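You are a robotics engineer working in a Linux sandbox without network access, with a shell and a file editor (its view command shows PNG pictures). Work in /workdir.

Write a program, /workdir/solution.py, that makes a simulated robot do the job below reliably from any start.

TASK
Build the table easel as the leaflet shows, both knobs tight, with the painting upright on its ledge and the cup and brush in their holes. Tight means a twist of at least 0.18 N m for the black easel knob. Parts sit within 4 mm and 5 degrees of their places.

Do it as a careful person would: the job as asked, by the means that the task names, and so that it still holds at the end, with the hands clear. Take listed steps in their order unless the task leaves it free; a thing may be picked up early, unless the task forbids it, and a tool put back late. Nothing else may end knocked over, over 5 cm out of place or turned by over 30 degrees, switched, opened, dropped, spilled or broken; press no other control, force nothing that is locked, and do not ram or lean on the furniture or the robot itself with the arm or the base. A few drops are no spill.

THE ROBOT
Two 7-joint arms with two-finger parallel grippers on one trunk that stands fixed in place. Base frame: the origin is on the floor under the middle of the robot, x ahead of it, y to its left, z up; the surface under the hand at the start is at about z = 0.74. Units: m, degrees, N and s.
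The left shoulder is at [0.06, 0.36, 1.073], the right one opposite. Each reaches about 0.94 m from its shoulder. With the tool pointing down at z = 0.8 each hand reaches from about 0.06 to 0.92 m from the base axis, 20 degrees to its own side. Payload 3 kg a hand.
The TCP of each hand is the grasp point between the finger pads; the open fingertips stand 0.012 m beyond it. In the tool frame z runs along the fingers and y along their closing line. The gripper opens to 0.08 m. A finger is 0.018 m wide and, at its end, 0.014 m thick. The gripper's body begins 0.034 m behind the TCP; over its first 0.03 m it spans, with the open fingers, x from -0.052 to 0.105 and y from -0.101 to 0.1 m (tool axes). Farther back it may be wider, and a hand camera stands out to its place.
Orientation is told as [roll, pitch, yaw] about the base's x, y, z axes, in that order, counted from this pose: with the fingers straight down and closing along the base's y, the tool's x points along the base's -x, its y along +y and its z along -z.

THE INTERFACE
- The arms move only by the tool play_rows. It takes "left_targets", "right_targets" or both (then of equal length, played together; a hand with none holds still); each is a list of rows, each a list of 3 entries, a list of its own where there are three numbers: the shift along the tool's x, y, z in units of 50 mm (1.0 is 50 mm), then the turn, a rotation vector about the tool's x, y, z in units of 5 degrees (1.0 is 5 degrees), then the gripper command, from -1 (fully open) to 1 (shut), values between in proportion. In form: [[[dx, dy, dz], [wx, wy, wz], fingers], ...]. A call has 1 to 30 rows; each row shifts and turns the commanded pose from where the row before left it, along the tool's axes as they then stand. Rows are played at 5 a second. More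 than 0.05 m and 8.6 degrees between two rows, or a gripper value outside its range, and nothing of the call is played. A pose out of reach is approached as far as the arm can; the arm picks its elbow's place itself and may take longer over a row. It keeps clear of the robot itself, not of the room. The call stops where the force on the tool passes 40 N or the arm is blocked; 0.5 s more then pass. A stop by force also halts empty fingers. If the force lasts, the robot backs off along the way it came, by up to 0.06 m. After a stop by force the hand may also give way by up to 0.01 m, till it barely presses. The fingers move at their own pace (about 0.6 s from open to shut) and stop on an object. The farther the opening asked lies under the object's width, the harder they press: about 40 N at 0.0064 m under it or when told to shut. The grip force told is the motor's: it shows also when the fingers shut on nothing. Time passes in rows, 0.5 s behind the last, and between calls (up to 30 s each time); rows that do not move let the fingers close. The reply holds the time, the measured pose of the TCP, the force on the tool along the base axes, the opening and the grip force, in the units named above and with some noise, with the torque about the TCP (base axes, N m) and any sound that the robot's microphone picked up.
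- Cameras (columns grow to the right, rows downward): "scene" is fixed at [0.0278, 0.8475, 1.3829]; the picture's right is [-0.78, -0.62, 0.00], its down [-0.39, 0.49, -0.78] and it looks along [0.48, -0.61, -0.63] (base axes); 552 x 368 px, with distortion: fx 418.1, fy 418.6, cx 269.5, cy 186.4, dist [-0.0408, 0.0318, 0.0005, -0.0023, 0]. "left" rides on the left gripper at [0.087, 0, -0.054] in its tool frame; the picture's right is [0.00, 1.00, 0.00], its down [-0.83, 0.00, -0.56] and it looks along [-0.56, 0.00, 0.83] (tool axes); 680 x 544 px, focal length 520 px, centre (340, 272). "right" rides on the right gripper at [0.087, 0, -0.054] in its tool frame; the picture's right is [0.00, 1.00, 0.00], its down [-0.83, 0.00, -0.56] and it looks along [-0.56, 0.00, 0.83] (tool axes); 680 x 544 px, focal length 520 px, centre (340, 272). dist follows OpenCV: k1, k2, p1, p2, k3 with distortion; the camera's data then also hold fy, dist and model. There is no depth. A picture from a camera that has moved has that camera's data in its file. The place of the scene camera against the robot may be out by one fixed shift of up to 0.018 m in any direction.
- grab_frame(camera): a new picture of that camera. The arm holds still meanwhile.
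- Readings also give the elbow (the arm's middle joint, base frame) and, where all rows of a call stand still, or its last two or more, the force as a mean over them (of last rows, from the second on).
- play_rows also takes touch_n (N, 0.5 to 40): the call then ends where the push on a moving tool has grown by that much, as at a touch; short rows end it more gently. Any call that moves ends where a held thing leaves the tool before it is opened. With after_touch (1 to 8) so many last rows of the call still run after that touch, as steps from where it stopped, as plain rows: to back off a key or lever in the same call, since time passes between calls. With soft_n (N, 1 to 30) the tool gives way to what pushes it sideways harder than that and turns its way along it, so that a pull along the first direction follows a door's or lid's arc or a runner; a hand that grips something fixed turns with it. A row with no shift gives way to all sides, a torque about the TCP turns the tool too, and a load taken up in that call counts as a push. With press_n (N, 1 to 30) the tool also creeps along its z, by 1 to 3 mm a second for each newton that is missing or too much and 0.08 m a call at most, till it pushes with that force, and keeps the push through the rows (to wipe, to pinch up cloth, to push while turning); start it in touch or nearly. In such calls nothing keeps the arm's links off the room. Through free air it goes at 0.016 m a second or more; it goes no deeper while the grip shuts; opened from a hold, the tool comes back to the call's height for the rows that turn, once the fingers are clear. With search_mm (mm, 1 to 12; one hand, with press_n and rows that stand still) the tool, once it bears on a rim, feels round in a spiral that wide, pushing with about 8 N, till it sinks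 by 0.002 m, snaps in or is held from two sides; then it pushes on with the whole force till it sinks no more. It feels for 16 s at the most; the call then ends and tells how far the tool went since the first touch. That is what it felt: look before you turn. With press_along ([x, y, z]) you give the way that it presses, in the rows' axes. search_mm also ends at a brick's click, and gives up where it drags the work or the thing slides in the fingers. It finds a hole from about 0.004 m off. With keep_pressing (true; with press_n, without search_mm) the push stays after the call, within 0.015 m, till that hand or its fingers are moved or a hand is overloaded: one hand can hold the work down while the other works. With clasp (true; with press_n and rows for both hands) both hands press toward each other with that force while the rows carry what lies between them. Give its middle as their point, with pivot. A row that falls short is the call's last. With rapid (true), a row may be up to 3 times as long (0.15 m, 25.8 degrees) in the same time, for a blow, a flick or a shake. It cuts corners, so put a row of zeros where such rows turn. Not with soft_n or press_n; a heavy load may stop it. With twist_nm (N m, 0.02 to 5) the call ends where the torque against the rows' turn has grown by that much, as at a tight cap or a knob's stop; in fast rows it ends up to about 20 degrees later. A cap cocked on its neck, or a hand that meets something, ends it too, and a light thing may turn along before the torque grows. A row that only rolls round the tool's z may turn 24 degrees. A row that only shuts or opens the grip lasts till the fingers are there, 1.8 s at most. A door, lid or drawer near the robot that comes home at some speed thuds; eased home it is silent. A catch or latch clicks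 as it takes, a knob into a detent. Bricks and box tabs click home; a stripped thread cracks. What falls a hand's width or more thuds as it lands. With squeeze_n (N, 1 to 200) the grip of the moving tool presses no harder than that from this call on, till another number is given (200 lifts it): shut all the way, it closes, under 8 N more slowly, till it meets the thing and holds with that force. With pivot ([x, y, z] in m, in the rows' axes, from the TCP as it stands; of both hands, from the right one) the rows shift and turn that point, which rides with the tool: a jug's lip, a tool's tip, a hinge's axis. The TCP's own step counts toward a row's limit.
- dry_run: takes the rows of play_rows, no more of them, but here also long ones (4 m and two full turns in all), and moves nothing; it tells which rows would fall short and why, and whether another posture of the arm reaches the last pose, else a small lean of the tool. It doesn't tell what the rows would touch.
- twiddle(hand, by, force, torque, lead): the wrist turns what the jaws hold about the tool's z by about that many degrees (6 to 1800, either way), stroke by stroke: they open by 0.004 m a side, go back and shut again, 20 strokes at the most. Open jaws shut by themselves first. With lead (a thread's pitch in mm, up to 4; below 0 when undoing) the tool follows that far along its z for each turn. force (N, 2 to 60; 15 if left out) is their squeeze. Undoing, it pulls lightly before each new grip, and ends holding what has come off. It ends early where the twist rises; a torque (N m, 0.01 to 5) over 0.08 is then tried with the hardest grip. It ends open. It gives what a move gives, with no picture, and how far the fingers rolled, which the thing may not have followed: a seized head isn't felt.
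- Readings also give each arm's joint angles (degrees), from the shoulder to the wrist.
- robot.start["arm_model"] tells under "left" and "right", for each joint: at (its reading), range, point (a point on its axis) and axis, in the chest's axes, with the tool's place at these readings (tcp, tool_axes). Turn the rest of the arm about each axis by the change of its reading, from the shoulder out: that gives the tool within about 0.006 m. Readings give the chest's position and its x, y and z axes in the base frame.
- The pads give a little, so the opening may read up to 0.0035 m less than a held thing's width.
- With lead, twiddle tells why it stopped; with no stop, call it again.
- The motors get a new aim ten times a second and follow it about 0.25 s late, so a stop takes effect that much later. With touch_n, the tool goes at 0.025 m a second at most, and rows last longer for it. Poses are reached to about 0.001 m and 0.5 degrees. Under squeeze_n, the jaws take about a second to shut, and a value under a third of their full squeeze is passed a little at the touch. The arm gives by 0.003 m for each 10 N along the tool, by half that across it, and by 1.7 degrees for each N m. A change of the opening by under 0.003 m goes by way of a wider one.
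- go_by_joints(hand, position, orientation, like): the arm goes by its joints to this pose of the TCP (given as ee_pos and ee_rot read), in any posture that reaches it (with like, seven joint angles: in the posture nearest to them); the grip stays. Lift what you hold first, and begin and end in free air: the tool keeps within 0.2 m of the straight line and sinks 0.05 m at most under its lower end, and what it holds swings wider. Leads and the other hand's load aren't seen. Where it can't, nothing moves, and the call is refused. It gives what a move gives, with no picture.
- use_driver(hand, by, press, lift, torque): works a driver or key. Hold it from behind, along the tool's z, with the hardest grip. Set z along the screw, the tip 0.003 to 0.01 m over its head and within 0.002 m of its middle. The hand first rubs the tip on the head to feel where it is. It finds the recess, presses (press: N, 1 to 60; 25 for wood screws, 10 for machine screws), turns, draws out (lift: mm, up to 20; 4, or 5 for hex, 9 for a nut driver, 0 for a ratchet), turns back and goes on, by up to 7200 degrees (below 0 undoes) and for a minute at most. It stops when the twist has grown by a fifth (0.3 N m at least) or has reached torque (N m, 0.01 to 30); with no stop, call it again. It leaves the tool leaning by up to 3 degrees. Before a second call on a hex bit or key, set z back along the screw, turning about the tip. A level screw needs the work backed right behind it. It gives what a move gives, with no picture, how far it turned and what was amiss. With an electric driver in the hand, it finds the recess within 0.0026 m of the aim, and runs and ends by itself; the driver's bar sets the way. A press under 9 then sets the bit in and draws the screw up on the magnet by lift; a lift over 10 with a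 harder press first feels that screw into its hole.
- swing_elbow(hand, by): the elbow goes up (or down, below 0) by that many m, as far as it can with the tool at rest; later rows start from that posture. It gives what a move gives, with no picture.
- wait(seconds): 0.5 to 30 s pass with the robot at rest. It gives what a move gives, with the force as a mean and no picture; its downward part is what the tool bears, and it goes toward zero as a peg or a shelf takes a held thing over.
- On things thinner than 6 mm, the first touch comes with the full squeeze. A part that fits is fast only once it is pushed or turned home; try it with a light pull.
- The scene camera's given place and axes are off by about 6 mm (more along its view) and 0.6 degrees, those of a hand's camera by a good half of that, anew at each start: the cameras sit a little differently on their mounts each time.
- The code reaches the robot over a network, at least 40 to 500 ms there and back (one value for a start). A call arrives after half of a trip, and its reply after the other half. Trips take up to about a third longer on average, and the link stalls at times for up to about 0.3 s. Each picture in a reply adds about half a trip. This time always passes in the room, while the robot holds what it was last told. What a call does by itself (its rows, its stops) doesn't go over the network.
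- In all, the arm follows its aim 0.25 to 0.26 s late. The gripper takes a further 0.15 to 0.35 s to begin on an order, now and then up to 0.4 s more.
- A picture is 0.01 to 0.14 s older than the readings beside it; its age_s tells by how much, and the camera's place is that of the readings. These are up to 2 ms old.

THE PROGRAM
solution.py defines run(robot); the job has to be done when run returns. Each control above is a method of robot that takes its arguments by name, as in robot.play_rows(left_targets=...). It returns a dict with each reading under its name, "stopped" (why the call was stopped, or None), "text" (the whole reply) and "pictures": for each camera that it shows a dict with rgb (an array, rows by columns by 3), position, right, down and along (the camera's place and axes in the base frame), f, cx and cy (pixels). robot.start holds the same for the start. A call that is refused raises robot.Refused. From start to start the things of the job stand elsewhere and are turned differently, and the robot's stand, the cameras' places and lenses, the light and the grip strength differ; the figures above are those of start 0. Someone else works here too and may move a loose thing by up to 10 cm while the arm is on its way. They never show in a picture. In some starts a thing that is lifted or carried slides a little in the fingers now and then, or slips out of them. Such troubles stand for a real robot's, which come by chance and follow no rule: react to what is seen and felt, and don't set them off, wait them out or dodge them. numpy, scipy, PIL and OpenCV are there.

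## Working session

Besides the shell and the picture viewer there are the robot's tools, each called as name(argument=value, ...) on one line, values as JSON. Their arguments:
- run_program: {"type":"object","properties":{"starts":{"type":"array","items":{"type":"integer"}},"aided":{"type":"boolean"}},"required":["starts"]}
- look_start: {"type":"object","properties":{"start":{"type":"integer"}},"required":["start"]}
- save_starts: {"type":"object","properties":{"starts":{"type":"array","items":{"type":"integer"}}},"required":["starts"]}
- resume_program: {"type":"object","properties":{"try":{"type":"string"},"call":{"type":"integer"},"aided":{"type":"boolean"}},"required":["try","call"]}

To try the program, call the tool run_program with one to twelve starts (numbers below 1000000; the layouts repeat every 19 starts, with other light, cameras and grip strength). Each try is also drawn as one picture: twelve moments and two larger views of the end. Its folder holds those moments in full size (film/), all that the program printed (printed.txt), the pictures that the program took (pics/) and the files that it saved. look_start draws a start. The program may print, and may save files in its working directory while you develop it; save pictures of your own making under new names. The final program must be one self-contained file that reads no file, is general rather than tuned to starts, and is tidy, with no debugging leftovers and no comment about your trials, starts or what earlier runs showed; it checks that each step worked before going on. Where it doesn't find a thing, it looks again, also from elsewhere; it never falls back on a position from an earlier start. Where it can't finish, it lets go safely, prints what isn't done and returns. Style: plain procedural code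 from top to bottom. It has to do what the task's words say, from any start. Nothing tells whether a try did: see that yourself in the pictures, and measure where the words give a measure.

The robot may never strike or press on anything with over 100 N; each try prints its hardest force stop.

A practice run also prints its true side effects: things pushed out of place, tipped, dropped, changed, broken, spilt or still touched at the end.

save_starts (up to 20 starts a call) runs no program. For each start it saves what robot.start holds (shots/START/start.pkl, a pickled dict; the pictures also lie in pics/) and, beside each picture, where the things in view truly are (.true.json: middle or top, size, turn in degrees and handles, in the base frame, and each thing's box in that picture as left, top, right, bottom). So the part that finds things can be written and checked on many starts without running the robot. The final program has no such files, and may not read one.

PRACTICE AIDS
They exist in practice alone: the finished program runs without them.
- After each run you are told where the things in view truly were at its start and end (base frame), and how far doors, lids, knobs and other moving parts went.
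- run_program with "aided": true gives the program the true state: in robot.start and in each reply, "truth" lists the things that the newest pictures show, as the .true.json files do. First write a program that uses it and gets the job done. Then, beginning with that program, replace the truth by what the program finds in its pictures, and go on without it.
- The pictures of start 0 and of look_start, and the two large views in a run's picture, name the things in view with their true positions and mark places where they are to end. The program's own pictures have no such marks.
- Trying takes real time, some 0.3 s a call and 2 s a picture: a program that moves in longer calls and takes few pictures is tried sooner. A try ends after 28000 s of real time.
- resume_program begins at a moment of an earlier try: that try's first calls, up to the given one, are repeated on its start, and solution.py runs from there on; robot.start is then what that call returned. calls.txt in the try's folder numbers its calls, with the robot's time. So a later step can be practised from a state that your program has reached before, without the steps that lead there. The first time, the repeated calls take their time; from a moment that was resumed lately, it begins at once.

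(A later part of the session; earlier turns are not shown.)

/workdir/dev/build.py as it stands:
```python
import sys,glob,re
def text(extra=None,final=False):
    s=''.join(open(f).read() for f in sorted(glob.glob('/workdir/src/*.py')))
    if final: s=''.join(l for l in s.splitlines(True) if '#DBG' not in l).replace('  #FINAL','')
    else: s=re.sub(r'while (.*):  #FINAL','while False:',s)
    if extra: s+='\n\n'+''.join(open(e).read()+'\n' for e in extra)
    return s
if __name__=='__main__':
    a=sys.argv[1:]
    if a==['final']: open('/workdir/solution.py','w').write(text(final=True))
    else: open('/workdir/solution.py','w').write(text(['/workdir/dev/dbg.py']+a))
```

```bash
cd /workdir; for s in 46 49 52; do echo "=== $s"; cut -c1-150 runs/048_start$s/dev.txt | grep -v "    view\|swing\|RESYNC\|anchor\|== call\|mounts\|last look\|put_down" | head -110; done
```

```text
=== 46
    leaflet 0.45 [763.4  239.13 741.57  -0.1   -0.08 -90.79]
    DRY 45 right hand would fall short: row 14 (row 14: the arm would meet the other arm; short by 0.005 m and 2.0 degrees; another posture of the arm
    DRY 46 right hand would fall short: row 16 (row 16: the arm would meet the other arm; short by 0.007 m and 2.0 degrees; another posture of the arm
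    DRY 47 right hand would fall short: row 17 (row 17: the arm would meet the other arm; short by 0.012 m and 0.0 degrees; another posture of the arm
    look_at slat 1 1.00 [ 0.32  0.59 -0.66  0.38 -0.65 -0.09]
  plan 0.0 slat 1 right [-15.   0.  33. 180.   0.   0.]  drop 0
    pick slat 1 width 5.4 [-0.43 -0.15  0.33  0.02 -0.04  0.1 ] dz 0.0 9.75 0.0
FORCED DROP slat 1 [501. 113. 923.] 6 13
slat high: the slat slipped out of the fingers
    find slat 1 0.59 [521.03  71.11 765.43  92.79   3.55 -51.61] [([0.505, 0.06, 0.764], -52.0, 92), ([0.575, -0.015, 0.765], -90.0, 0), ([0.62, -0.01
    find slat 1 0.73 [490.36  47.34 763.97  87.78  -3.15 128.42] [([0.505, 0.06, 0.764], -52.0, 92), ([0.575, -0.015, 0.765], -90.0, 0), ([0.62, -0.01
    look_at slat 1 0.99 [ 0.49  0.49 -0.75 -0.14 -0.25 -0.07]
slat high: forced drag
    look_at slat 1 0.98 [ 0.09  0.36  0.36  0.26  0.21 -0.13]
  plan 5.2 slat 1 right [ 65.    12.55  19.5  -90.     0.   160.  ]  drop 0
    pick slat 1 width 37.7 [ 0.49 -0.53  0.27  0.19  0.31  0.05] dz 0.5 1.0 0.75
    load slat 1 0.99 [ 0.81 -0.62 -0.78  0.06 -0.56 -0.2 ] 107 72
    handed [-15.   0.  39. 180.  12. 180.]  F [-0.95  0.59  0.2 ] T [-0.06 -0.07 -0.04] w5.6 
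RECOVERED slat high
    look_at brace 2 0.92 [-0.91 -0.01 -1.35 -0.05  0.22 -0.69]
  plan 0.1 brace 2 right [  0.  26.  17. 180.   0. -90.]  drop 0
    pick brace 2 width 9.4 [-0.2   0.01  0.11  0.17 -0.2   0.1 ] dz 0.0 9.75 0.0
FORCED DROP brace 2 [543. -96. 833.] 1 13
brace left: the brace slipped out of the fingers
    find brace 2 0.37 [ 338.96 -323.52  772.78 -134.38   76.71  116.15] [([0.608, -0.149, 0.758], -117.0, 143), ([0.555, -0.175, 0.77], -90.0, 0)] [41
    find brace 2 0.55 [ 626.14 -158.48  760.62   -0.13    0.3    62.85] [([0.608, -0.149, 0.758], -117.0, 143), ([0.555, -0.175, 0.77], -90.0, 0)] [44
    look_at brace 2 0.57 [ 0.8  -0.17 -1.11 -1.59 -4.36 -2.33]
brace left: forced drag
    look_at brace 2 0.47 [ 0.13  0.91 -0.71 -1.96  0.88 -0.66]
brace left: the brace is not where it was
    find brace 2 0.40 [ 584.69 -137.88  760.01    0.02   -0.08 -116.13] [([0.608, -0.149, 0.758], -117.0, 143), ([0.555, -0.175, 0.77], -90.0, 0)] [56
    find brace 2 0.44 [ 626.52 -158.75  760.39   -0.26    0.18   63.08] [([0.608, -0.149, 0.758], -117.0, 143), ([0.555, -0.175, 0.77], -90.0, 0)] [59
    look_at brace 2 0.57 [ 0.61 -0.58 -0.8  -3.86 -3.11 -0.88]
  plan 3.0 brace 2 left [  0.  26.  17. 180.  20.  90.] relay drop 0
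    pick brace 2 width 9.7 [ 0.24 -0.27 -0.16 -0.04 -0.09  0.06] dz 0.0 9.75 0.0
    look_at brace 2 0.47 [ 0.61 -1.19 -0.66 -1.6  -1.02  0.89]
brace left: the brace is not where it was
    find brace 2 0.50 [351.9  513.11 761.39 -90.49  83.37 138.55] [([0.459, 0.152, 0.778], 62.0, 143), ([0.555, -0.175, 0.77], -90.0, 0)] [72, 73, 74]
    find brace 2 0.41 [481.19 139.73 761.04   0.11  -0.03  64.08] [([0.459, 0.152, 0.778], 62.0, 143), ([0.555, -0.175, 0.77], -90.0, 0)] [75, 76, 77,
    look_at brace 2 0.19 [-1.82 -3.15 -1.53 -1.87 -1.05  2.44]
brace left: the brace is not where it was
    find brace 2 0.24 [326.81 230.2  768.6   -0.02   0.1    0.08] [([0.459, 0.152, 0.778], 62.0, 143), ([0.555, -0.175, 0.77], -90.0, 0)] [88, 89, 90]
    find brace 2 0.42 [480.93 140.02 760.75   0.16  -0.1   64.26] [([0.459, 0.152, 0.778], 62.0, 143), ([0.555, -0.175, 0.77], -90.0, 0)] [91, 92, 93,
    look_at brace 2 0.53 [ 3.83 -2.3   0.17 -1.7  -4.58 -3.88]
brace left: the brace is not where it was
GAVE UP brace left
    look_at knob 1 0.91 [0.52 0.03 0.8  0.25 0.28 0.01]
  plan 1.4 knob 1 left [  0.   0.  15. 180.   0.   0.]  drop 0
    pick knob 1 width 27.2 [-0.04  0.37 -0.34 -0.09  0.17 -0.11] dz 0.8 3.75 0.0
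FORCED DROP knob 1 [609. 194. 884.] 7 30
knob left: the knob slipped out of the fingers
    find knob 1 0.83 [ 638.96  204.15  753.9  -179.29   -1.23   -0.01] [([0.418, -0.216, 0.75], -126.0, 22)] [107, 108, 109]
    look_at knob 1 0.95 [ 0.24 -0.07  0.81 -0.68  0.56 -0.01]
  drag left [639.35 204.17 766.81 180.     0.   180.  ] [50. -0.  0.] [([0.418, -0.216, 0.75], -126.0, 22)]
    dragged [49.55 -0.77 -2.01]  F [0.2  1.09 0.1 ] T [0.02 0.02 0.01] w0.0 
knob left: forced drag
    find knob 1 0.85 [ 669.51  202.85  754.24 -179.68    1.14 -180.  ] [([0.418, -0.216, 0.75], -126.0, 22)] [112, 113, 114]
    look_at knob 1 0.92 [-0.01 -0.32 -0.14 -0.36 -1.07  0.  ]
  plan 19.9 knob 1 left [  2.49   0.    -2.2    0.   -30.     0.  ] relay drop 0
    pick knob 1 width 26.3 [ 0.07  0.18  0.3  -0.08 -0.02  0.04] dz 0.5 1.0 0.5
    look_at knob 1 0.85 [ 0.68  0.24  0.58 -0.38  0.    0.02]
  plan 6.6 knob 1 left [  3.55   0.    17.   180.    45.     0.  ] relay drop 0
    pick knob 1 width 27.1 [-0.1   0.05 -0.1  -0.23  0.02 -0.17] dz 0.2 1.0 1.7499999999999998
    look_at knob 1 0.97 [-2.25  0.61  1.15  0.55  0.7   0.  ]
  plan 0.0 knob 1 right [  0.   0.  15. 180.   0. 180.]  drop 0
    pick knob 1 width 27.2 [-0.12  0.53  0.44 -0.13 -0.11  0.2 ] dz 0.4 3.75 0.0
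RECOVERED knob left
    look_at peg 2 0.88 [-0.74 -0.56 -0.64  0.    0.69 -0.45]
  plan 1.1 peg 2 right [  8.7   0.  -12.    0.  -90.    0. ]  drop 0
    pick peg 2 width 19.7 [0.11 0.89 0.65 0.1  0.07 0.15] dz -0.5 2.25 0.0
    pick peg 2 width 12.4 [ 0.02 -0.51 -1.15  0.1   0.07  0.15] dz -0.5 2.25 0.0
FORCED DROP peg 2 [467.  51. 861.] 2 14
peg left: the peg slipped out of the fingers
    find peg 2 0.80 [ 473.31   31.51  753.17 -167.68   88.9   105.56] [([0.473, 0.033, 0.753], 3.0, 90), ([0.474, -0.056, 0.753], -180.0, 90)] [127, 1
    look_at peg 2 0.88 [-0.39  0.06 -0.33 -0.   -1.66 -0.95]
  plan 0.6 peg 2 right [  8.7   0.  -12.    0.  -90.    0. ]  drop 0
    pick peg 2 width 12.7 [-0.75  0.66 -0.5  -0.17 -0.19  0.29] dz -0.5 2.5 0.0
RECOVERED peg left
    look_at brush 0.94 [-0.57 -0.22  0.   -0.39  0.1  -0.  ]
  plan 0.0 brush right [  0.   0. 124. 180.   0.   0.]  drop 0
    pick brush width 8.0 [-0.49  0.09 -0.5   0.2   0.    0.1 ] dz 0.0 9.75 0.0
FORCED DROP brush [401. 136. 950.] 9 11
brush placed: the brush slipped out of the fingers
    find brush 0.00 None [([0.164, 0.134, 0.005], 95.0, 89)] [136, 137, 138]
    find brush 0.08 [333.19 403.23 746.01   0.06   0.33  -0.01] [([0.164, 0.134, 0.005], 95.0, 89)] [139, 140, 141, 142, 143, 144, 145, 146]
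brush placed: no brush is to be found
    find brush 0.00 None [([0.164, 0.134, 0.005], 95.0, 89)] [147, 148, 149]
    find brush 0.07 [333.85 400.   745.87   0.01   0.28  -0.01] [([0.164, 0.134, 0.005], 95.0, 89)] [150, 151, 152, 153, 154, 155, 156, 157]
brush placed: no brush is to be found
GAVE UP brush placed
    look_at cup 0.95 [-0.56  0.15 -1.46  1.46  1.14  0.02]
  plan 0.1 cup left [  0.   0.  27. 180.  10. 180.]  drop 0
    pick cup width 39.3 [ 0.36 -0.29  0.28  0.03  0.04 -0.  ] dz 0.0 9.75 0.0
FORCED DROP cup [551. -99. 903.] 8 22
cup placed: the cup slipped out of the fingers
    find cup 0.88 [503.28 -67.9  763.99  87.98   0.03 -19.92] [([0.498, -0.083, 0.766], 159.0, 90)] [161, 162, 163]
    look_at cup 0.85 [-0.45  0.87 -0.12  0.96 -0.    0.01]
cup placed: forced drag
    look_at cup 0.77 [ 1.28  0.23  0.31  0.18 -0.01 -0.4 ]
  plan 8.2 cup left [  4.99   0.    29.   180.    55.     0.  ] relay drop 0
    pick cup width 39.1 [ 0.27  0.39  0.24  0.05  0.18 -0.1 ] dz 1.6 3.25 3.0
    look_at cup 0.71 [ 2.33 -1.07 -0.83  1.05  0.   -0.33]
  plan 2.0 cup left [  0.   0.  32. 180.  40. 180.]  drop 0
    pick cup width 39.2 [ 0.52  0.5  -0.16 -0.1  -0.05  0.18] dz 0.3 5.0 0.0
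RECOVERED cup placed
=== 49
    leaflet 0.47 [711.33 102.86 743.29  -0.77   0.3  -87.94]
    look_at slat 2 1.00 [ 0.83 -0.23  0.5  -0.36  0.85  0.17]
  plan 0.0 slat 2 left [-15.   0.  33. 180.   0. 180.]  drop 0
    pick slat 2 width 5.5 [ 0.65 -0.16 -0.42 -0.1   0.08  0.08] dz 0.0 9.75 0.0
FORCED DROP slat 2 [ 493. -119.  880.] 1 8
slat high: the slat slipped out of the fingers
    find slat 2 0.71 [ 488.88 -172.39  746.03   -0.2    -0.06   90.26] [([0.488, -0.172, 0.765], -90.0, 0), ([0.533, -0.173, 0.765], -90.0, 0), ([0.57
    look_at slat 2 0.99 [ 0.56  0.2   0.44  0.06 -0.04 -0.18]
slat high: forced drag
    look_at slat 2 0.96 [ 0.45  0.29 -0.82  0.09  0.25  0.21]
  plan 0.0 slat 2 left [-15.   0.  33. 180.   0. 180.]  drop 0
    pick slat 2 width 5.8 [-0.23  0.37 -0.29 -0.15  0.05 -0.21] dz 0.0 9.75 0.0
RECOVERED slat high
    look_at brace 1 0.95 [ 1.37  0.3   1.07 -0.93  0.52 -0.49]
  plan 0.1 brace 1 right [  0.  14.  24. 180. -10. -90.]  drop 0
    pick brace 1 width 9.5 [-0.5  -0.3  -0.59  0.18  0.04 -0.08] dz 0.0 9.75 0.0
FORCED DROP brace 1 [527.  -7. 840.] 6 11
brace left: the brace slipped out of the fingers
    find brace 1 0.73 [ 492.96 -324.59  764.59   -0.3     0.05  -89.48] [([0.52, -0.055, 0.745], 78.0, 90), ([0.514, -0.333, 0.77], -90.0, 0)] [31, 32
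    look_at brace 1 0.69 [-3.1  -5.46  3.55 -1.33  0.5  -0.51]
  plan 0.1 brace 1 right [  0.  14.  24. 180. -10. -90.]  drop 0
    pick brace 1 width 9.3 [-0.02  0.17  0.44  0.14  0.09 -0.22] dz 0.0 9.75 0.0
RECOVERED brace left
    look_at knob 1 0.97 [ 1.06 -0.31  0.97 -0.25 -1.48  0.02]
  plan 0.1 knob 1 right [  0.   0.  15. 180.   0. 180.]  drop 0
    pick knob 1 width 27.1 [-0.53 -0.01 -0.05  0.04 -0.11 -0.13] dz 0.3 4.25 0.0
FORCED DROP knob 1 [463. 164. 976.] 6 9
knob left: the knob slipped out of the fingers
    find knob 1 0.73 [453.16 165.22 765.95   0.89   3.94   0.04] [([0.331, -0.032, 0.747], -160.0, 0)] [40, 41, 42]
    look_at knob 1 0.93 [-1.24 -1.26  1.57 -3.48  1.64  0.01]
  plan 0.0 knob 1 right [  0.   0.  15. 180.   0. 180.]  drop 0
    pick knob 1 width 26.8 [-0.1   0.03  0.25 -0.08 -0.12  0.04] dz 0.5 4.25 0.0
RECOVERED knob left
    look_at peg 1 0.83 [-2.7   0.6   1.18  0.    0.07 -0.2 ]
  plan 0.4 peg 1 left [  8.7   0.  -12.  180.   90.    0. ]  drop 0
    pick peg 1 width 12.8 [-0.07 -0.42  0.25 -0.01  0.33 -0.01] dz -0.4 3.75 0.0
FORCED DROP peg 1 [478.  65. 861.] 5 9
peg left: the peg slipped out of the fingers
    find peg 1 0.81 [ 471.46    5.39  772.87  -35.78   89.05 -128.49] [([0.471, 0.006, 0.773], -3.0, 90), ([0.433, -0.213, 0.753], -180.0, 90)] [49, 5
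    look_at peg 1 0.86 [ 0.58  0.73  1.21  0.    0.48 -0.12]
  plan 0.0 peg 1 right [  8.7   0.  -12.    0.  -90.    0. ]  drop 0
    pick peg 1 width 12.6 [ 0.58 -0.49 -0.1   0.26  0.01 -0.23] dz 0.2 4.5 0.0
RECOVERED peg left
    look_at brush 0.94 [1.97 0.16 0.   0.25 0.11 0.  ]
  plan 0.0 brush right [  0.   0. 124. 180.   0. 180.]  drop 0
    pick brush width 7.9 [-0.21 -0.01  0.59  0.01 -0.16 -0.2 ] dz 0.0 9.75 0.0
FORCED DROP brush [ 579. -211.  920.] 5 25
brush placed: the brush slipped out of the fingers
    find brush 0.59 [603.07 -91.03 762.31  25.03  88.84 -63.11] [([0.609, -0.156, 0.751], -177.0, 89)] [58, 59, 60]
    find brush 0.50 [ 614.08 -232.89  747.95   -5.26   87.3    88.74] [([0.609, -0.156, 0.751], -177.0, 89)] [61, 62, 63, 64, 65, 66, 67, 68]
    look_at brush 0.68 [-0.06  5.43  0.77  0.    3.09  1.01]
brush placed: no grip suits the brush
    look_at brush 0.73 [ 0.    0.34  0.01 -0.01  0.6  -0.15]
  drag left [ 608.78 -113.89  786.22 -180.    -45.   -120.  ] [ -6.62 139.84   0.  ] [([0.609, -0.156, 0.751], -177.0, 89)]
    dragged [ -6.48 138.09 -31.22]  F [ 3.2 -0.3  4.4] T [-0.03 -0.16 -0.01] w0.0 
brush placed: no grip suits the brush
    find brush 0.41 [ 606.89 -103.32  749.97   17.22   88.66  -68.13] [([0.61, -0.154, 0.751], -175.0, 89)] [73, 74, 75]
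    find brush 0.45 [ 609.14 -122.12  750.45   13.54   78.74  -74.59] [([0.61, -0.154, 0.751], -175.0, 89)] [76, 77, 78, 79, 80, 81, 82, 83]
    look_at brush 0.56 [-0.72 -0.09  1.52  0.01 -0.9  -0.06]
  plan 5.7 brush right [ 11.68   0.   125.   180.   -65.   180.  ]  drop 0
    pick brush width 0.2 [ 0.27  0.3  -0.33 -0.05 -0.06  0.21] dz 0.0 6.75 3.0
brush placed: the brush is not where it was
    find brush 0.37 [ 618.63 -246.61  754.    176.64   85.14  -89.68] [([0.61, -0.154, 0.751], -175.0, 89)] [90, 91, 92]
    find brush 0.40 [ 619.29 -242.39  753.8  -134.85   89.5   -39.12] [([0.61, -0.154, 0.751], -175.0, 89)] [93, 94, 95, 96, 97, 98, 99, 100]
brush placed: no brush is to be found
    find brush 0.37 [ 618.48 -244.62  754.07  177.51   85.33  -88.89] [([0.61, -0.154, 0.751], -175.0, 89)] [101, 102, 103]
    find brush 0.39 [ 619.05 -242.83  752.82  177.48   89.03  -87.6 ] [([0.61, -0.154, 0.751], -175.0, 89)] [104, 105, 106, 107, 108, 109, 110, 111]
brush placed: no brush is to be found
GAVE UP brush placed
    look_at cup 0.94 [1.39 1.67 2.95 1.92 0.12 0.  ]
  plan 0.1 cup right [  0.   0.  27. 180. -10.   0.]  drop 0
    pick cup width 39.5 [-0.2   0.47 -0.22  0.15  0.08  0.03] dz 0.0 9.75 0.0
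FORCED DROP cup [ 569. -384.  903.] 3 18
cup placed: the cup slipped out of the fingers
    find cup 0.83 [ 580.1  -419.12  740.5    -0.3    -0.73  -15.29] [([0.579, -0.419, 0.757], -9.0, 0)] [115, 116, 117]
    look_at cup 0.95 [-0.26 -0.91  0.39  0.71 -0.05 -0.  ]
  plan 0.1 cup right [  0.   0.  32. 180. -10.   0.]  drop 0
    pick cup width 39.3 [ 0.01  0.41  0.5   0.13 -0.07 -0.21] dz 0.0 9.75 0.0
RECOVERED cup placed
=== 52
    look_at slat 1 1.00 [ 0.37 -0.57 -0.61 -0.93 -0.13 -0.01]
  plan 0.0 slat 1 left [-15.   0.  33. 180.   0. 180.]  drop 0
    pick slat 1 width 5.7 [-0.12 -0.17  0.23  0.01  0.08  0.04] dz 0.0 9.75 0.0
FORCED DROP slat 1 [601.  66. 933.] 7 13
slat high: the slat slipped out of the fingers
    find slat 1 0.72 [605.01  19.44 759.43  83.04  -7.02 135.38] [([0.618, 0.033, 0.762], -45.0, 84), ([0.625, -0.115, 0.765], -90.0, 0), ([0.67, -0.1
    look_at slat 1 0.98 [0.27 0.61 0.09 1.13 0.55 0.06]
slat high: forced drag
    look_at slat 1 0.99 [-0.14 -0.98  0.18  0.31 -0.11 -0.03]
  plan 4.4 slat 1 left [65.  10.2 19.5 90.   0.   0. ]  drop 0
    pick slat 1 width 38.5 [ 0.34 -0.04 -0.07  0.11  0.02  0.05] dz 0.5 1.0 2.75
    load slat 1 0.94 [-0.3  -0.46  0.   -0.34  0.49  0.39] 169 41
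    handed [-15.   0.  33. 180.  20. 180.]  F [-0.95  1.44  2.2 ] T [-0.01 -0.33  0.13] w5.4 
RECOVERED slat high
    look_at brace 2 0.93 [-0.01  0.06  0.19 -1.09  0.46 -0.03]
  plan 0.0 brace 2 right [  0.  26.  17. 180.   0. -90.]  drop 0
    pick brace 2 width 9.6 [ 0.08  0.39  0.09 -0.06 -0.09  0.09] dz 0.0 9.75 0.0
FORCED DROP brace 2 [ 598. -155.  833.] 2 13
brace left: the brace slipped out of the fingers
    find brace 2 0.59 [689.41 308.84 762.28  -0.01  -0.03 -67.74] [([0.595, -0.181, 0.751], 163.0, 90), ([0.605, -0.275, 0.77], -90.0, 0)] [33, 34, 35
    find brace 2 0.53 [ 616.24 -194.24  750.35  150.5    86.06 -122.15] [([0.595, -0.181, 0.751], 163.0, 90), ([0.605, -0.275, 0.77], -90.0, 0)] [36, 
    look_at brace 2 0.24 [-0.34  6.09  0.44  5.62 -2.22  3.07]
brace left: the brace is not where it was
    find brace 2 0.47 [ 368.11  413.49  770.2   -96.09   72.89 -117.41] [([0.595, -0.181, 0.751], 163.0, 90), ([0.605, -0.275, 0.77], -90.0, 0)] [46, 
    find brace 2 0.58 [ 616.2  -194.36  751.22  169.54   87.42 -102.36] [([0.595, -0.181, 0.751], 163.0, 90), ([0.605, -0.275, 0.77], -90.0, 0)] [49, 
    look_at brace 2 0.47 [ 5.3  -6.18  0.59 -2.99 -0.56  0.38]
brace left: the brace is not where it was
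    find brace 2 0.38 [ 444.1  -469.08  778.45 -131.34  -46.67   72.66] [([0.595, -0.181, 0.751], 163.0, 90), ([0.605, -0.275, 0.77], -90.0, 0)] [59, 
    find brace 2 0.44 [ 615.66 -194.06  752.15 -133.56   87.35  -44.85] [([0.595, -0.181, 0.751], 163.0, 90), ([0.605, -0.275, 0.77], -90.0, 0)] [62, 
    look_at brace 2 0.54 [ 4.26 -5.25  0.52 -0.04 -1.35  0.15]
brace left: the brace is not where it was
    find brace 2 0.31 [ 660.33 -472.41  767.87  -64.36   80.46   -1.66] [([0.595, -0.181, 0.751], 163.0, 90), ([0.605, -0.275, 0.77], -90.0, 0)] [75, 
    find brace 2 0.36 [ 615.1  -194.92  752.94 -169.3    85.64  -82.44] [([0.595, -0.181, 0.751], 163.0, 90), ([0.605, -0.275, 0.77], -90.0, 0)] [78, 
brace left: none is to be found
    find brace 2 0.31 [ 660.45 -472.35  767.01  -52.15   80.34   10.67] [([0.595, -0.181, 0.751], 163.0, 90), ([0.605, -0.275, 0.77], -90.0, 0)] [89, 
    find brace 2 0.33 [ 585.14 -219.8   746.8  -175.98  -87.98  116.37] [([0.595, -0.181, 0.751], 163.0, 90), ([0.605, -0.275, 0.77], -90.0, 0)] [92, 
brace left: none is to be found
GAVE UP brace left
    look_at knob 1 0.95 [-0.61 -0.23  1.32  0.28  0.46 -0.  ]
  plan 0.0 knob 1 right [  0.   0.  15. 180.   0. 180.]  drop 0
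    pick knob 1 width 26.4 [ 0.12  0.27  0.3  -0.18 -0.04 -0.01] dz 0.5 4.0 0.0
FORCED DROP knob 1 [519. 171. 985.] 4 6
knob left: the knob slipped out of the fingers
    find knob 1 0.87 [485.64 153.53 754.01 179.23   0.31  -0.  ] [([0.485, 0.153, 0.747], -66.0, 180), ([0.731, 0.037, 0.747], -89.0, 0)] [103, 104, 1
    look_at knob 1 0.93 [ 0.19  0.22  0.43  1.24 -0.39 -0.01]
  drag right [485.8  153.66 766.52 180.     0.   180.  ] [-51.96 -30.     0.  ] [([0.485, 0.153, 0.747], -66.0, 180), ([0.731, 0.037, 0.747], -89.0, 0
    dragged [-52.2  -29.16  -3.52]  F [-0.1  0.   2.7] T [ 0.02 -0.01 -0.  ] w0.0 
knob left: forced drag
    find knob 1 0.86 [ 458.02  139.16  753.87  179.13   -2.51 -179.98] [([0.457, 0.139, 0.747], -66.0, 180)] [108, 109, 110]
    look_at knob 1 0.88 [-0.38  0.4   1.    0.42  2.23 -0.  ]
  plan 21.4 knob 1 left [  2.49   0.    -2.2    0.   -30.     0.  ] relay drop 24
    pick knob 1 width 26.9 [ 0.05  0.26  0.66 -0.25 -0.04  0.14] dz 0.4 1.0 1.2500000000000002
knob left: the knob slipped out of the fingers
    find knob 1 0.76 [ 549.04  119.85  780.61 -178.91    0.76    0.01] [([0.548, 0.12, 0.773], 140.0, 180), ([0.731, 0.037, 0.747], -89.0, 0)] [114, 1
    look_at knob 1 0.88 [ 0.5   0.42  0.71  0.67 -0.78 -0.  ]
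  plan 18.2 knob 1 right [  3.55   0.    -2.2    0.   -45.     0.  ] relay drop 0
    pick knob 1 width 26.8 [ 0.   -0.28 -0.    0.18  0.21 -0.02] dz 0.4 1.0 1.7499999999999998
    look_at knob 1 0.85 [ 1.08  0.38  1.58 -0.59 -0.   -0.31]
  plan 5.8 knob 1 right [  3.55   0.    17.   180.   -45.   180.  ] relay drop 0
    pick knob 1 width 27.1 [ 0.11 -0.08  0.03  0.01  0.29 -0.1 ] dz 0.1 1.0 2.75
    look_at knob 1 0.96 [ 0.98  2.08  0.96  0.16  0.07 -0.  ]
  plan 0.0 knob 1 right [  0.   0.  15. 180.   0. 180.]  drop 0
    pick knob 1 width 27.0 [-0.06  0.12 -0.3   0.08 -0.22 -0.26] dz 0.2 4.0 0.0
RECOVERED knob left
    look_at peg 2 0.88 [ 0.58 -0.74  0.36  0.01 -1.31 -1.37]
  plan 0.7 peg 2 left [  8.7   0.  -12.    0.  -90.    0. ]  drop 0
    pick peg 2 width 12.8 [ 0.38 -0.35 -0.24 -0.22  0.05  0.18] dz -0.3 3.25 0.0
FORCED DROP peg 2 [ 527. -137.  861.] 2 13
peg left: the peg slipped out of the fingers
    find peg 2 0.72 [ 524.69 -152.12  754.03    0.3    89.95   86.07] [([0.524, -0.074, 0.753], 0.0, 90), ([0.524, -0.153, 0.753], 178.0, 90)] [129, 1
    look_at peg 2 0.91 [-0.46  0.44 -0.73  0.03  1.58  2.22]
  drag left [ 524.15 -153.54  772.56  180.      0.    180.  ] [-49.97   1.75   0.  ] [([0.524, -0.074, 0.753], 0.0, 90), ([0.524, -0.153, 0.753], 178.
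    dragged [-49.75   1.54 -14.16]  F [-0.88  0.53  0.1 ] T [-0.02 -0.04 -0.02] w0.0 
peg left: forced drag
    find peg 2 0.71 [ 502.82 -150.31  754.09   26.53   87.26  119.99] [([0.524, -0.074, 0.753], 0.0, 90), ([0.503, -0.151, 0.753], -180.0, 90)] [134, 
    look_at peg 2 0.85 [-0.05 -0.92 -0.8   0.11  2.36 -3.36]
  plan 3.1 peg 2 left [  8.7   0.  -12.    0.  -90.    0. ]  drop 0
    pick peg 2 width 12.7 [ 0.42  0.39  0.24 -0.14  0.03 -0.13] dz 0.3 0.5 0.0
RECOVERED peg left
    look_at brush 0.89 [-0.63  0.1  -0.   -0.02  0.2  -0.  ]
  plan 0.0 brush right [  0.   0. 124. 180.   0. 180.]  drop 0
    pick brush width 8.0 [ 0.06  0.   -0.81 -0.01  0.12 -0.1 ] dz 0.0 9.75 0.0
FORCED DROP brush [ 492.  -82. 1015.] 6 27
brush placed: the brush slipped out of the fingers
    find brush 0.65 [495.85 -69.32 782.47 164.12  76.98  74.73] [([0.497, -0.151, 0.764], -2.0, 103)] [143, 144, 145]
    look_at brush 0.75 [ 0.23 -0.02  0.44  0.01  0.81  0.05]
  plan 4.2 brush right [ 11.68   0.    85.   180.    65.     0.  ]  drop 0
    pick brush width 8.7 [-0.17 -0.24  0.05 -0.12 -0.17 -0.11] dz -0.1 1.0 2.25
RECOVERED brush placed
    look_at cup 0.98 [ 0.14 -0.52  0.45  0.32  0.21  0.  ]
  plan 0.0 cup left [  0.   0.  27. 180.   0. 180.]  drop 0
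    pick cup width 39.2 [ 0.18  0.1  -0.43  0.02  0.04  0.1 ] dz 0.0 9.75 0.0
FORCED DROP cup [ 516. -134.  903.] 3 13
cup placed: the cup slipped out of the fingers
    find cup 0.64 [ 527.98 -154.75  763.51   91.67   -0.77  162.47] [([0.533, -0.14, 0.766], 72.0, 90)] [152, 153, 154]
    look_at cup 0.60 [ 0.97 -0.09  3.87  8.2   0.3  -3.07]
cup placed: forced drag
    look_at cup 0.49 [-4.81 -1.57  0.55  4.11 -0.47  2.24]
cup placed: the cup is not where it was
    find cup 0.42 [ 540.16 -125.55  766.53  100.83   -0.69  -19.63] [([0.533, -0.14, 0.766], 72.0, 90)] [159, 160, 161]
    find cup 0.36 [ 533.09 -139.34  778.53 -169.51    6.61  165.25] [([0.533, -0.14, 0.766], 72.0, 90)] [162, 163, 164, 165, 166, 167, 168, 169]
    look_at cup 0.55 [-2.12  0.28  3.94 -6.46  0.11 -1.08]
  plan 5.3 cup left [  4.85   0.    29.   180.    45.     0.  ]  drop 0
    pick cup width 33.9 [ 0.43 -0.44  0.04  0.23 -0.17 -0.04] dz 2.8 6.5 3.0
cup placed: the cup is not where it was
    find cup 0.35 [ 540.37 -122.21  766.69  101.88   -0.37  -19.87] [([0.533, -0.137, 0.766], 72.0, 90)] [173, 174, 175]
    find cup 0.29 [ 538.28 -120.53  762.7    97.55   -2.56  -18.24] [([0.533, -0.137, 0.766], 72.0, 90)] [176, 177, 178, 179, 180, 181, 182, 183]
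cup placed: no cup is to be found
    find cup 0.35 [ 540.49 -122.19  766.57  101.71    0.16  -20.02] [([0.533, -0.137, 0.766], 72.0, 90)] [187, 188, 189]
    find cup 0.29 [ 539.08 -120.45  762.52   96.84   -2.01  -17.66] [([0.533, -0.137, 0.766], 72.0, 90)] [190, 191, 192, 193, 194, 195, 196, 197]
```

```bash
cd /workdir/dev; export OMP_NUM_THREADS=1 OPENBLAS_NUM_THREADS=1; cat t_slip.py; python3 t_slip.py 2>&1 | tail -50; cat tj.py; cat env.py
```

```text
from env import *
import os
for f in sorted(glob.glob('/workdir/runs/0[34]*/dev.txt')):
    L=open(f).read().split('\n')
    for i,l in enumerate(L):
        if 'slipped out' in l:
            m=re.search(r'== call (\d+)',L[i+1]) 
            if not m: continue
            n=int(m[1]); log=open(os.path.dirname(f)+'/log.txt').read().split('\n')
            k=[j for j,x in enumerate(log) if x.startswith('%d '%n)]
            if not k: continue
            k=k[-1]
            pos=lambda x:np.array(re.search(r'\[([^\]]*)\]',x)[1].split(),float)
            p=pos(log[k+1]); hand=log[k+1].split()[0]
            j=k; pk=None
            for j in range(k-1,0,-1):
                if log[j].startswith('    '+hand):
                    w=float(re.search(r' w([\d.]+) g(\d+)',log[j])[2])
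                    if w<5: pk=pos(log[j]); break
            fl=[x for x in L[i:i+14] if 'find' in x][:1]
            pl=[x for x in L[:i] if 'plan' in x][-1]
            print(f[14:-8],l.split(':')[0],'| up %.0f across %.0f'%(p[2]-pk[2],np.linalg.norm((p-pk)[:2])),'|',fl[0][9:150] if fl else '')
044_start22 knob right | up 42 across 1 | knob 2 0.89 [339.88 150.16 740.49   0.43   1.78   0.02] [([0.499, 0.325, 0.963], -136.0, 0)]
044_start24 brush placed | up 33 across 363 | brush 0.45 [ 415.59  110.35  764.6  -149.33   73.07  151.47] [([0.474, 0.044, 0.794], 56.0, 48)]
045_start39 upright right | up 70 across 170 | upright 2 0.85 [515.1  556.13 762.23 -88.11 -89.5  -96.39] [([0.624, 0.606, 0.762], 9.0, 90), ([0.623, 0.547, 0.762], 80.0, 90)]
045_start39 ledge placed | up 236 across 79 | ledge 0.77 [612.59 448.44 751.83  -0.67  -0.04 168.36] [([0.615, 0.46, 0.769], 168.0, 0)]
045_start39 ledge placed | up 234 across 47 | ledge 0.75 [615.32 469.33 752.13  -0.85   0.03 163.46] [([0.618, 0.48, 0.769], 163.0, 0)]
045_start43 ledge placed | up 235 across 212 | ledge 0.76 [473.16 261.62 765.53  -1.12   0.84  90.03] [([0.485, 0.261, 0.782], 90.0, 1)]
045_start43 slat low | up 38 across 1 | slat 1 0.72 [ 532.33 -116.51  746.35    0.06   -0.03   90.04] [([0.532, -0.117, 0.765], -90.0, 0), ([0.576, -0.115, 0.765], -90.0, 0), ([0.62
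045_start44 upright right | up 40 across 0 | upright 1 0.83 [ 737.31  345.08  751.31   92.07  -88.19 -175.15] [([0.513, 0.217, 0.854], -87.0, 0), ([0.723, 0.453, 0.75], 97.0, 90)]
045_start44 brace left | up 14 across 319 | brace 2 0.55 [ 455.43  323.25  745.88  176.84   87.22 -113.27] [([0.163, 0.066, 0.051], -166.0, 90), ([0.505, -0.275, 0.77], -90.0, 0)]
045_start45 slat middle | up 38 across 1 | slat 3 0.68 [666.84 102.56 750.8  101.91   5.01  97.04] [([0.638, 0.136, 0.842], -84.0, 1), ([0.636, 0.142, 0.91], -85.0, 23), ([0.671, -0.11
045_start46 knob right | up 229 across 482 | knob 2 0.36 [575.37 -55.5  742.47  -5.35 -10.77   0.51] [([0.575, 0.238, 0.969], -101.0, 0)]
045_start48 peg right | up 40 across 1 | peg 1 0.76 [ 423.93 -177.09  753.51    9.37   89.93  -79.98] [([0.423, -0.174, 0.753], -179.0, 90), ([0.407, 0.127, 0.802], -1.0, 93)]
046_start52 brace right | up 250 across 290 | brace 1 0.80 [ 653.9   153.73  772.51 -109.76  -88.55  158.87] [([0.544, 0.218, 0.776], 2.0, 0), ([0.63, 0.161, 0.771], -148.0, 90)] [59, 60,
046_start53 knob left | up 201 across 302 | knob 2 0.63 [ 702.84  257.65  781.21   89.9     0.01 -156.23] [([0.592, -0.357, 0.747], -114.0, 0)] [141, 142, 143]
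046_start54 brace right | up 40 across 1 | brace 2 0.32 [ 270.96 -381.57  758.49    0.01   -0.15   -5.71] [([0.51, -0.182, 0.777], -85.0, 21), ([0.448, 0.235, 0.776], 2.0, 0)] [56, 57,
046_start57 slat middle | up 213 across 259 | slat 2 0.67 [510.78  76.88 754.51  97.69   4.76 145.74] [([0.609, 0.256, 0.842], 91.0, 0), ([0.521, 0.092, 0.752], -34.0, 97), ([0.622, -0.01
048_start38 slat high | up -0 across 0 | slat 1 0.70 [638.62 273.47 746.53  90.31  -2.01  90.85] [([0.594, 0.122, 0.769], -88.0, 90), ([0.574, -0.015, 0.766], -90.0, 2), ([0.619, -0.
048_start38 brace left | up 0 across 0 | brace 2 0.45 [577.54 107.19 747.89  22.1   83.9   18.47] [([0.605, 0.13, 0.777], -60.0, 90), ([0.555, -0.175, 0.77], -90.0, 0)] [79, 80, 81]
048_start38 knob left | up -0 across 0 | knob 2 0.76 [ 481.54  253.53  753.93 -179.83    1.15    0.  ] [([0.344, -0.06, 0.747], 90.0, 0)] [140, 141, 142]
048_start38 peg left | up -0 across 0 | peg 2 0.69 [504.62  58.06 751.59 144.17  78.9  -79.74] [([0.474, 0.026, 0.753], 0.0, 90), ([0.505, 0.057, 0.753], -132.0, 90)] [155, 156, 157
048_start38 brush placed | up 0 across 0 | brush 0.77 [ 659.12 -158.8   745.93    3.95   -0.18    0.01] [([0.659, -0.164, 0.823], -74.0, 4)] [164, 165, 166]
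048_start40 slat high | up 0 across 0 | slat 2 0.61 [530.62 119.29 749.95  95.25  -7.23  83.91] [([0.448, 0.099, 0.785], -163.0, 0), ([0.475, -0.115, 0.765], -90.0, 0), ([0.52, -0.1
048_start40 brace left | up -0 across 0 | brace 2 0.68 [ 545.19  450.55  746.33  166.42   83.82 -113.16] [([0.379, 0.084, 0.777], -74.0, 81), ([0.455, -0.275, 0.77], -90.0, 0)] [71, 7
048_start40 knob left | up -0 across 1 | knob 1 0.74 [252.42 109.64 753.3   91.76   1.89 -29.42] [([0.487, -0.004, 0.75], 12.0, 21)] [108, 109, 110]
048_start40 peg left | up -0 across 0 | peg 2 0.64 [ 411.74 -157.19  753.97   -6.16   89.99  -59.47] [([0.374, -0.074, 0.753], 0.0, 90), ([0.409, -0.156, 0.753], -154.0, 90)] [120, 
048_start40 brush placed | up -0 across 0 | brush 0.69 [323.07   9.73 744.49 -17.62  88.84 -15.88] [([0.402, 0.013, 0.745], 91.0, 89)] [129, 130, 131]
048_start40 cup placed | up 0 across 1 | cup 0.81 [ 602.7  -340.04  740.95   -0.66   -0.42  -15.29] [([0.603, -0.338, 0.757], -105.0, 0)] [143, 144, 145]
048_start43 slat high | up -0 across 0 | slat 1 0.82 [ 521.   -101.28  761.55  109.25    0.06  -90.02] [([0.502, -0.101, 0.755], -90.0, 108), ([0.575, -0.115, 0.765], -90.0, 0), ([0.
048_start43 brace left | up -0 across 1 | brace 1 0.70 [687.22 356.53 750.16 -98.82  87.54 -38.81] [([0.555, -0.23, 0.77], -90.0, 0), ([0.549, -0.249, 0.769], -85.0, 0)] [45, 46, 47]
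048_start43 brush placed | up 0 across 1 | brush 0.64 [ 595.05 -144.87  751.68 -165.81   89.81  117.07] [([0.608, -0.203, 0.751], 14.0, 89)] [87, 88, 89]
048_start43 cup placed | up -1 across 1 | cup 0.82 [632.68 119.42 795.01 172.22 -19.52 130.73] [([0.63, 0.125, 0.779], 148.0, 22)] [96, 97, 98]
048_start46 slat high | up 0 across 0 | slat 1 0.59 [521.03  71.11 765.43  92.79   3.55 -51.61] [([0.505, 0.06, 0.764], -52.0, 92), ([0.575, -0.015, 0.765], -90.0, 0), ([0.62, -0.01
048_start46 brace left | up 1 across 1 | brace 2 0.37 [ 338.96 -323.52  772.78 -134.38   76.71  116.15] [([0.608, -0.149, 0.758], -117.0, 143), ([0.555, -0.175, 0.77], -90.0, 0)] [41
048_start46 knob left | up 0 across 0 | knob 1 0.83 [ 638.96  204.15  753.9  -179.29   -1.23   -0.01] [([0.418, -0.216, 0.75], -126.0, 22)] [107, 108, 109]
048_start46 peg left | up 0 across 0 | peg 2 0.80 [ 473.31   31.51  753.17 -167.68   88.9   105.56] [([0.473, 0.033, 0.753], 3.0, 90), ([0.474, -0.056, 0.753], -180.0, 90)] [127, 1
048_start46 brush placed | up 0 across 1 | brush 0.00 None [([0.164, 0.134, 0.005], 95.0, 89)] [136, 137, 138]
048_start46 cup placed | up -0 across 0 | cup 0.88 [503.28 -67.9  763.99  87.98   0.03 -19.92] [([0.498, -0.083, 0.766], 159.0, 90)] [161, 162, 163]
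048_start49 slat high | up -0 across 1 | slat 2 0.71 [ 488.88 -172.39  746.03   -0.2    -0.06   90.26] [([0.488, -0.172, 0.765], -90.0, 0), ([0.533, -0.173, 0.765], -90.0, 0), ([0.57
048_start49 brace left | up 0 across 0 | brace 1 0.73 [ 492.96 -324.59  764.59   -0.3     0.05  -89.48] [([0.52, -0.055, 0.745], 78.0, 90), ([0.514, -0.333, 0.77], -90.0, 0)] [31, 32
048_start49 knob left | up 0 across 0 | knob 1 0.73 [453.16 165.22 765.95   0.89   3.94   0.04] [([0.331, -0.032, 0.747], -160.0, 0)] [40, 41, 42]
048_start49 peg left | up 0 across 1 | peg 1 0.81 [ 471.46    5.39  772.87  -35.78   89.05 -128.49] [([0.471, 0.006, 0.773], -3.0, 90), ([0.433, -0.213, 0.753], -180.0, 90)] [49, 5
048_start49 brush placed | up -0 across 0 | brush 0.59 [603.07 -91.03 762.31  25.03  88.84 -63.11] [([0.609, -0.156, 0.751], -177.0, 89)] [58, 59, 60]
048_start49 cup placed | up 0 across 0 | cup 0.83 [ 580.1  -419.12  740.5    -0.3    -0.73  -15.29] [([0.579, -0.419, 0.757], -9.0, 0)] [115, 116, 117]
048_start52 slat high | up 0 across 0 | slat 1 0.72 [605.01  19.44 759.43  83.04  -7.02 135.38] [([0.618, 0.033, 0.762], -45.0, 84), ([0.625, -0.115, 0.765], -90.0, 0), ([0.67, -0.1
048_start52 brace left | up 0 across 0 | brace 2 0.59 [689.41 308.84 762.28  -0.01  -0.03 -67.74] [([0.595, -0.181, 0.751], 163.0, 90), ([0.605, -0.275, 0.77], -90.0, 0)] [33, 34, 35
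048_start52 knob left | up 0 across 0 | knob 1 0.87 [485.64 153.53 754.01 179.23   0.31  -0.  ] [([0.485, 0.153, 0.747], -66.0, 180), ([0.731, 0.037, 0.747], -89.0, 0)] [103, 104, 1
048_start52 knob left | up -4 across 0 | knob 1 0.76 [ 549.04  119.85  780.61 -178.91    0.76    0.01] [([0.548, 0.12, 0.773], 140.0, 180), ([0.731, 0.037, 0.747], -89.0, 0)] [114, 1
048_start52 peg left | up 0 across 0 | peg 2 0.72 [ 524.69 -152.12  754.03    0.3    89.95   86.07] [([0.524, -0.074, 0.753], 0.0, 90), ([0.524, -0.153, 0.753], 178.0, 90)] [129, 1
048_start52 brush placed | up -0 across 0 | brush 0.65 [495.85 -69.32 782.47 164.12  76.98  74.73] [([0.497, -0.151, 0.764], -2.0, 103)] [143, 144, 145]
048_start52 cup placed | up -0 across 1 | cup 0.64 [ 527.98 -154.75  763.51   91.67   -0.77  162.47] [([0.533, -0.14, 0.766], 72.0, 90)] [152, 153, 154]
import sys,cv2,numpy as np
d,cols,scale=sys.argv[1],int(sys.argv[2]),float(sys.argv[3]); ims=[]
for n in sys.argv[4:]:
    im=cv2.imread('/workdir/runs/%s/f%03d.jpg'%(d,int(n))); im=cv2.resize(im,None,fx=scale,fy=scale,interpolation=cv2.INTER_AREA); cv2.putText(im,n,(3,16),0,0.6,(0,255,255),1); ims.append(im)
while len(ims)%cols: ims.append(ims[0]*0)
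cv2.imwrite('/workdir/dev/a.png',np.vstack([np.hstack(ims[i:i+cols]) for i in range(0,len(ims),cols)]))
import sys,re,glob,time; sys.path.insert(0,'/workdir/dev')
import build
exec(compile(build.text(['/workdir/dev/dbg.py']),'/workdir/dev/all_dump.py','exec'))
open('/workdir/dev/all_dump.py','w').write(build.text(['/workdir/dev/dbg.py']))
```

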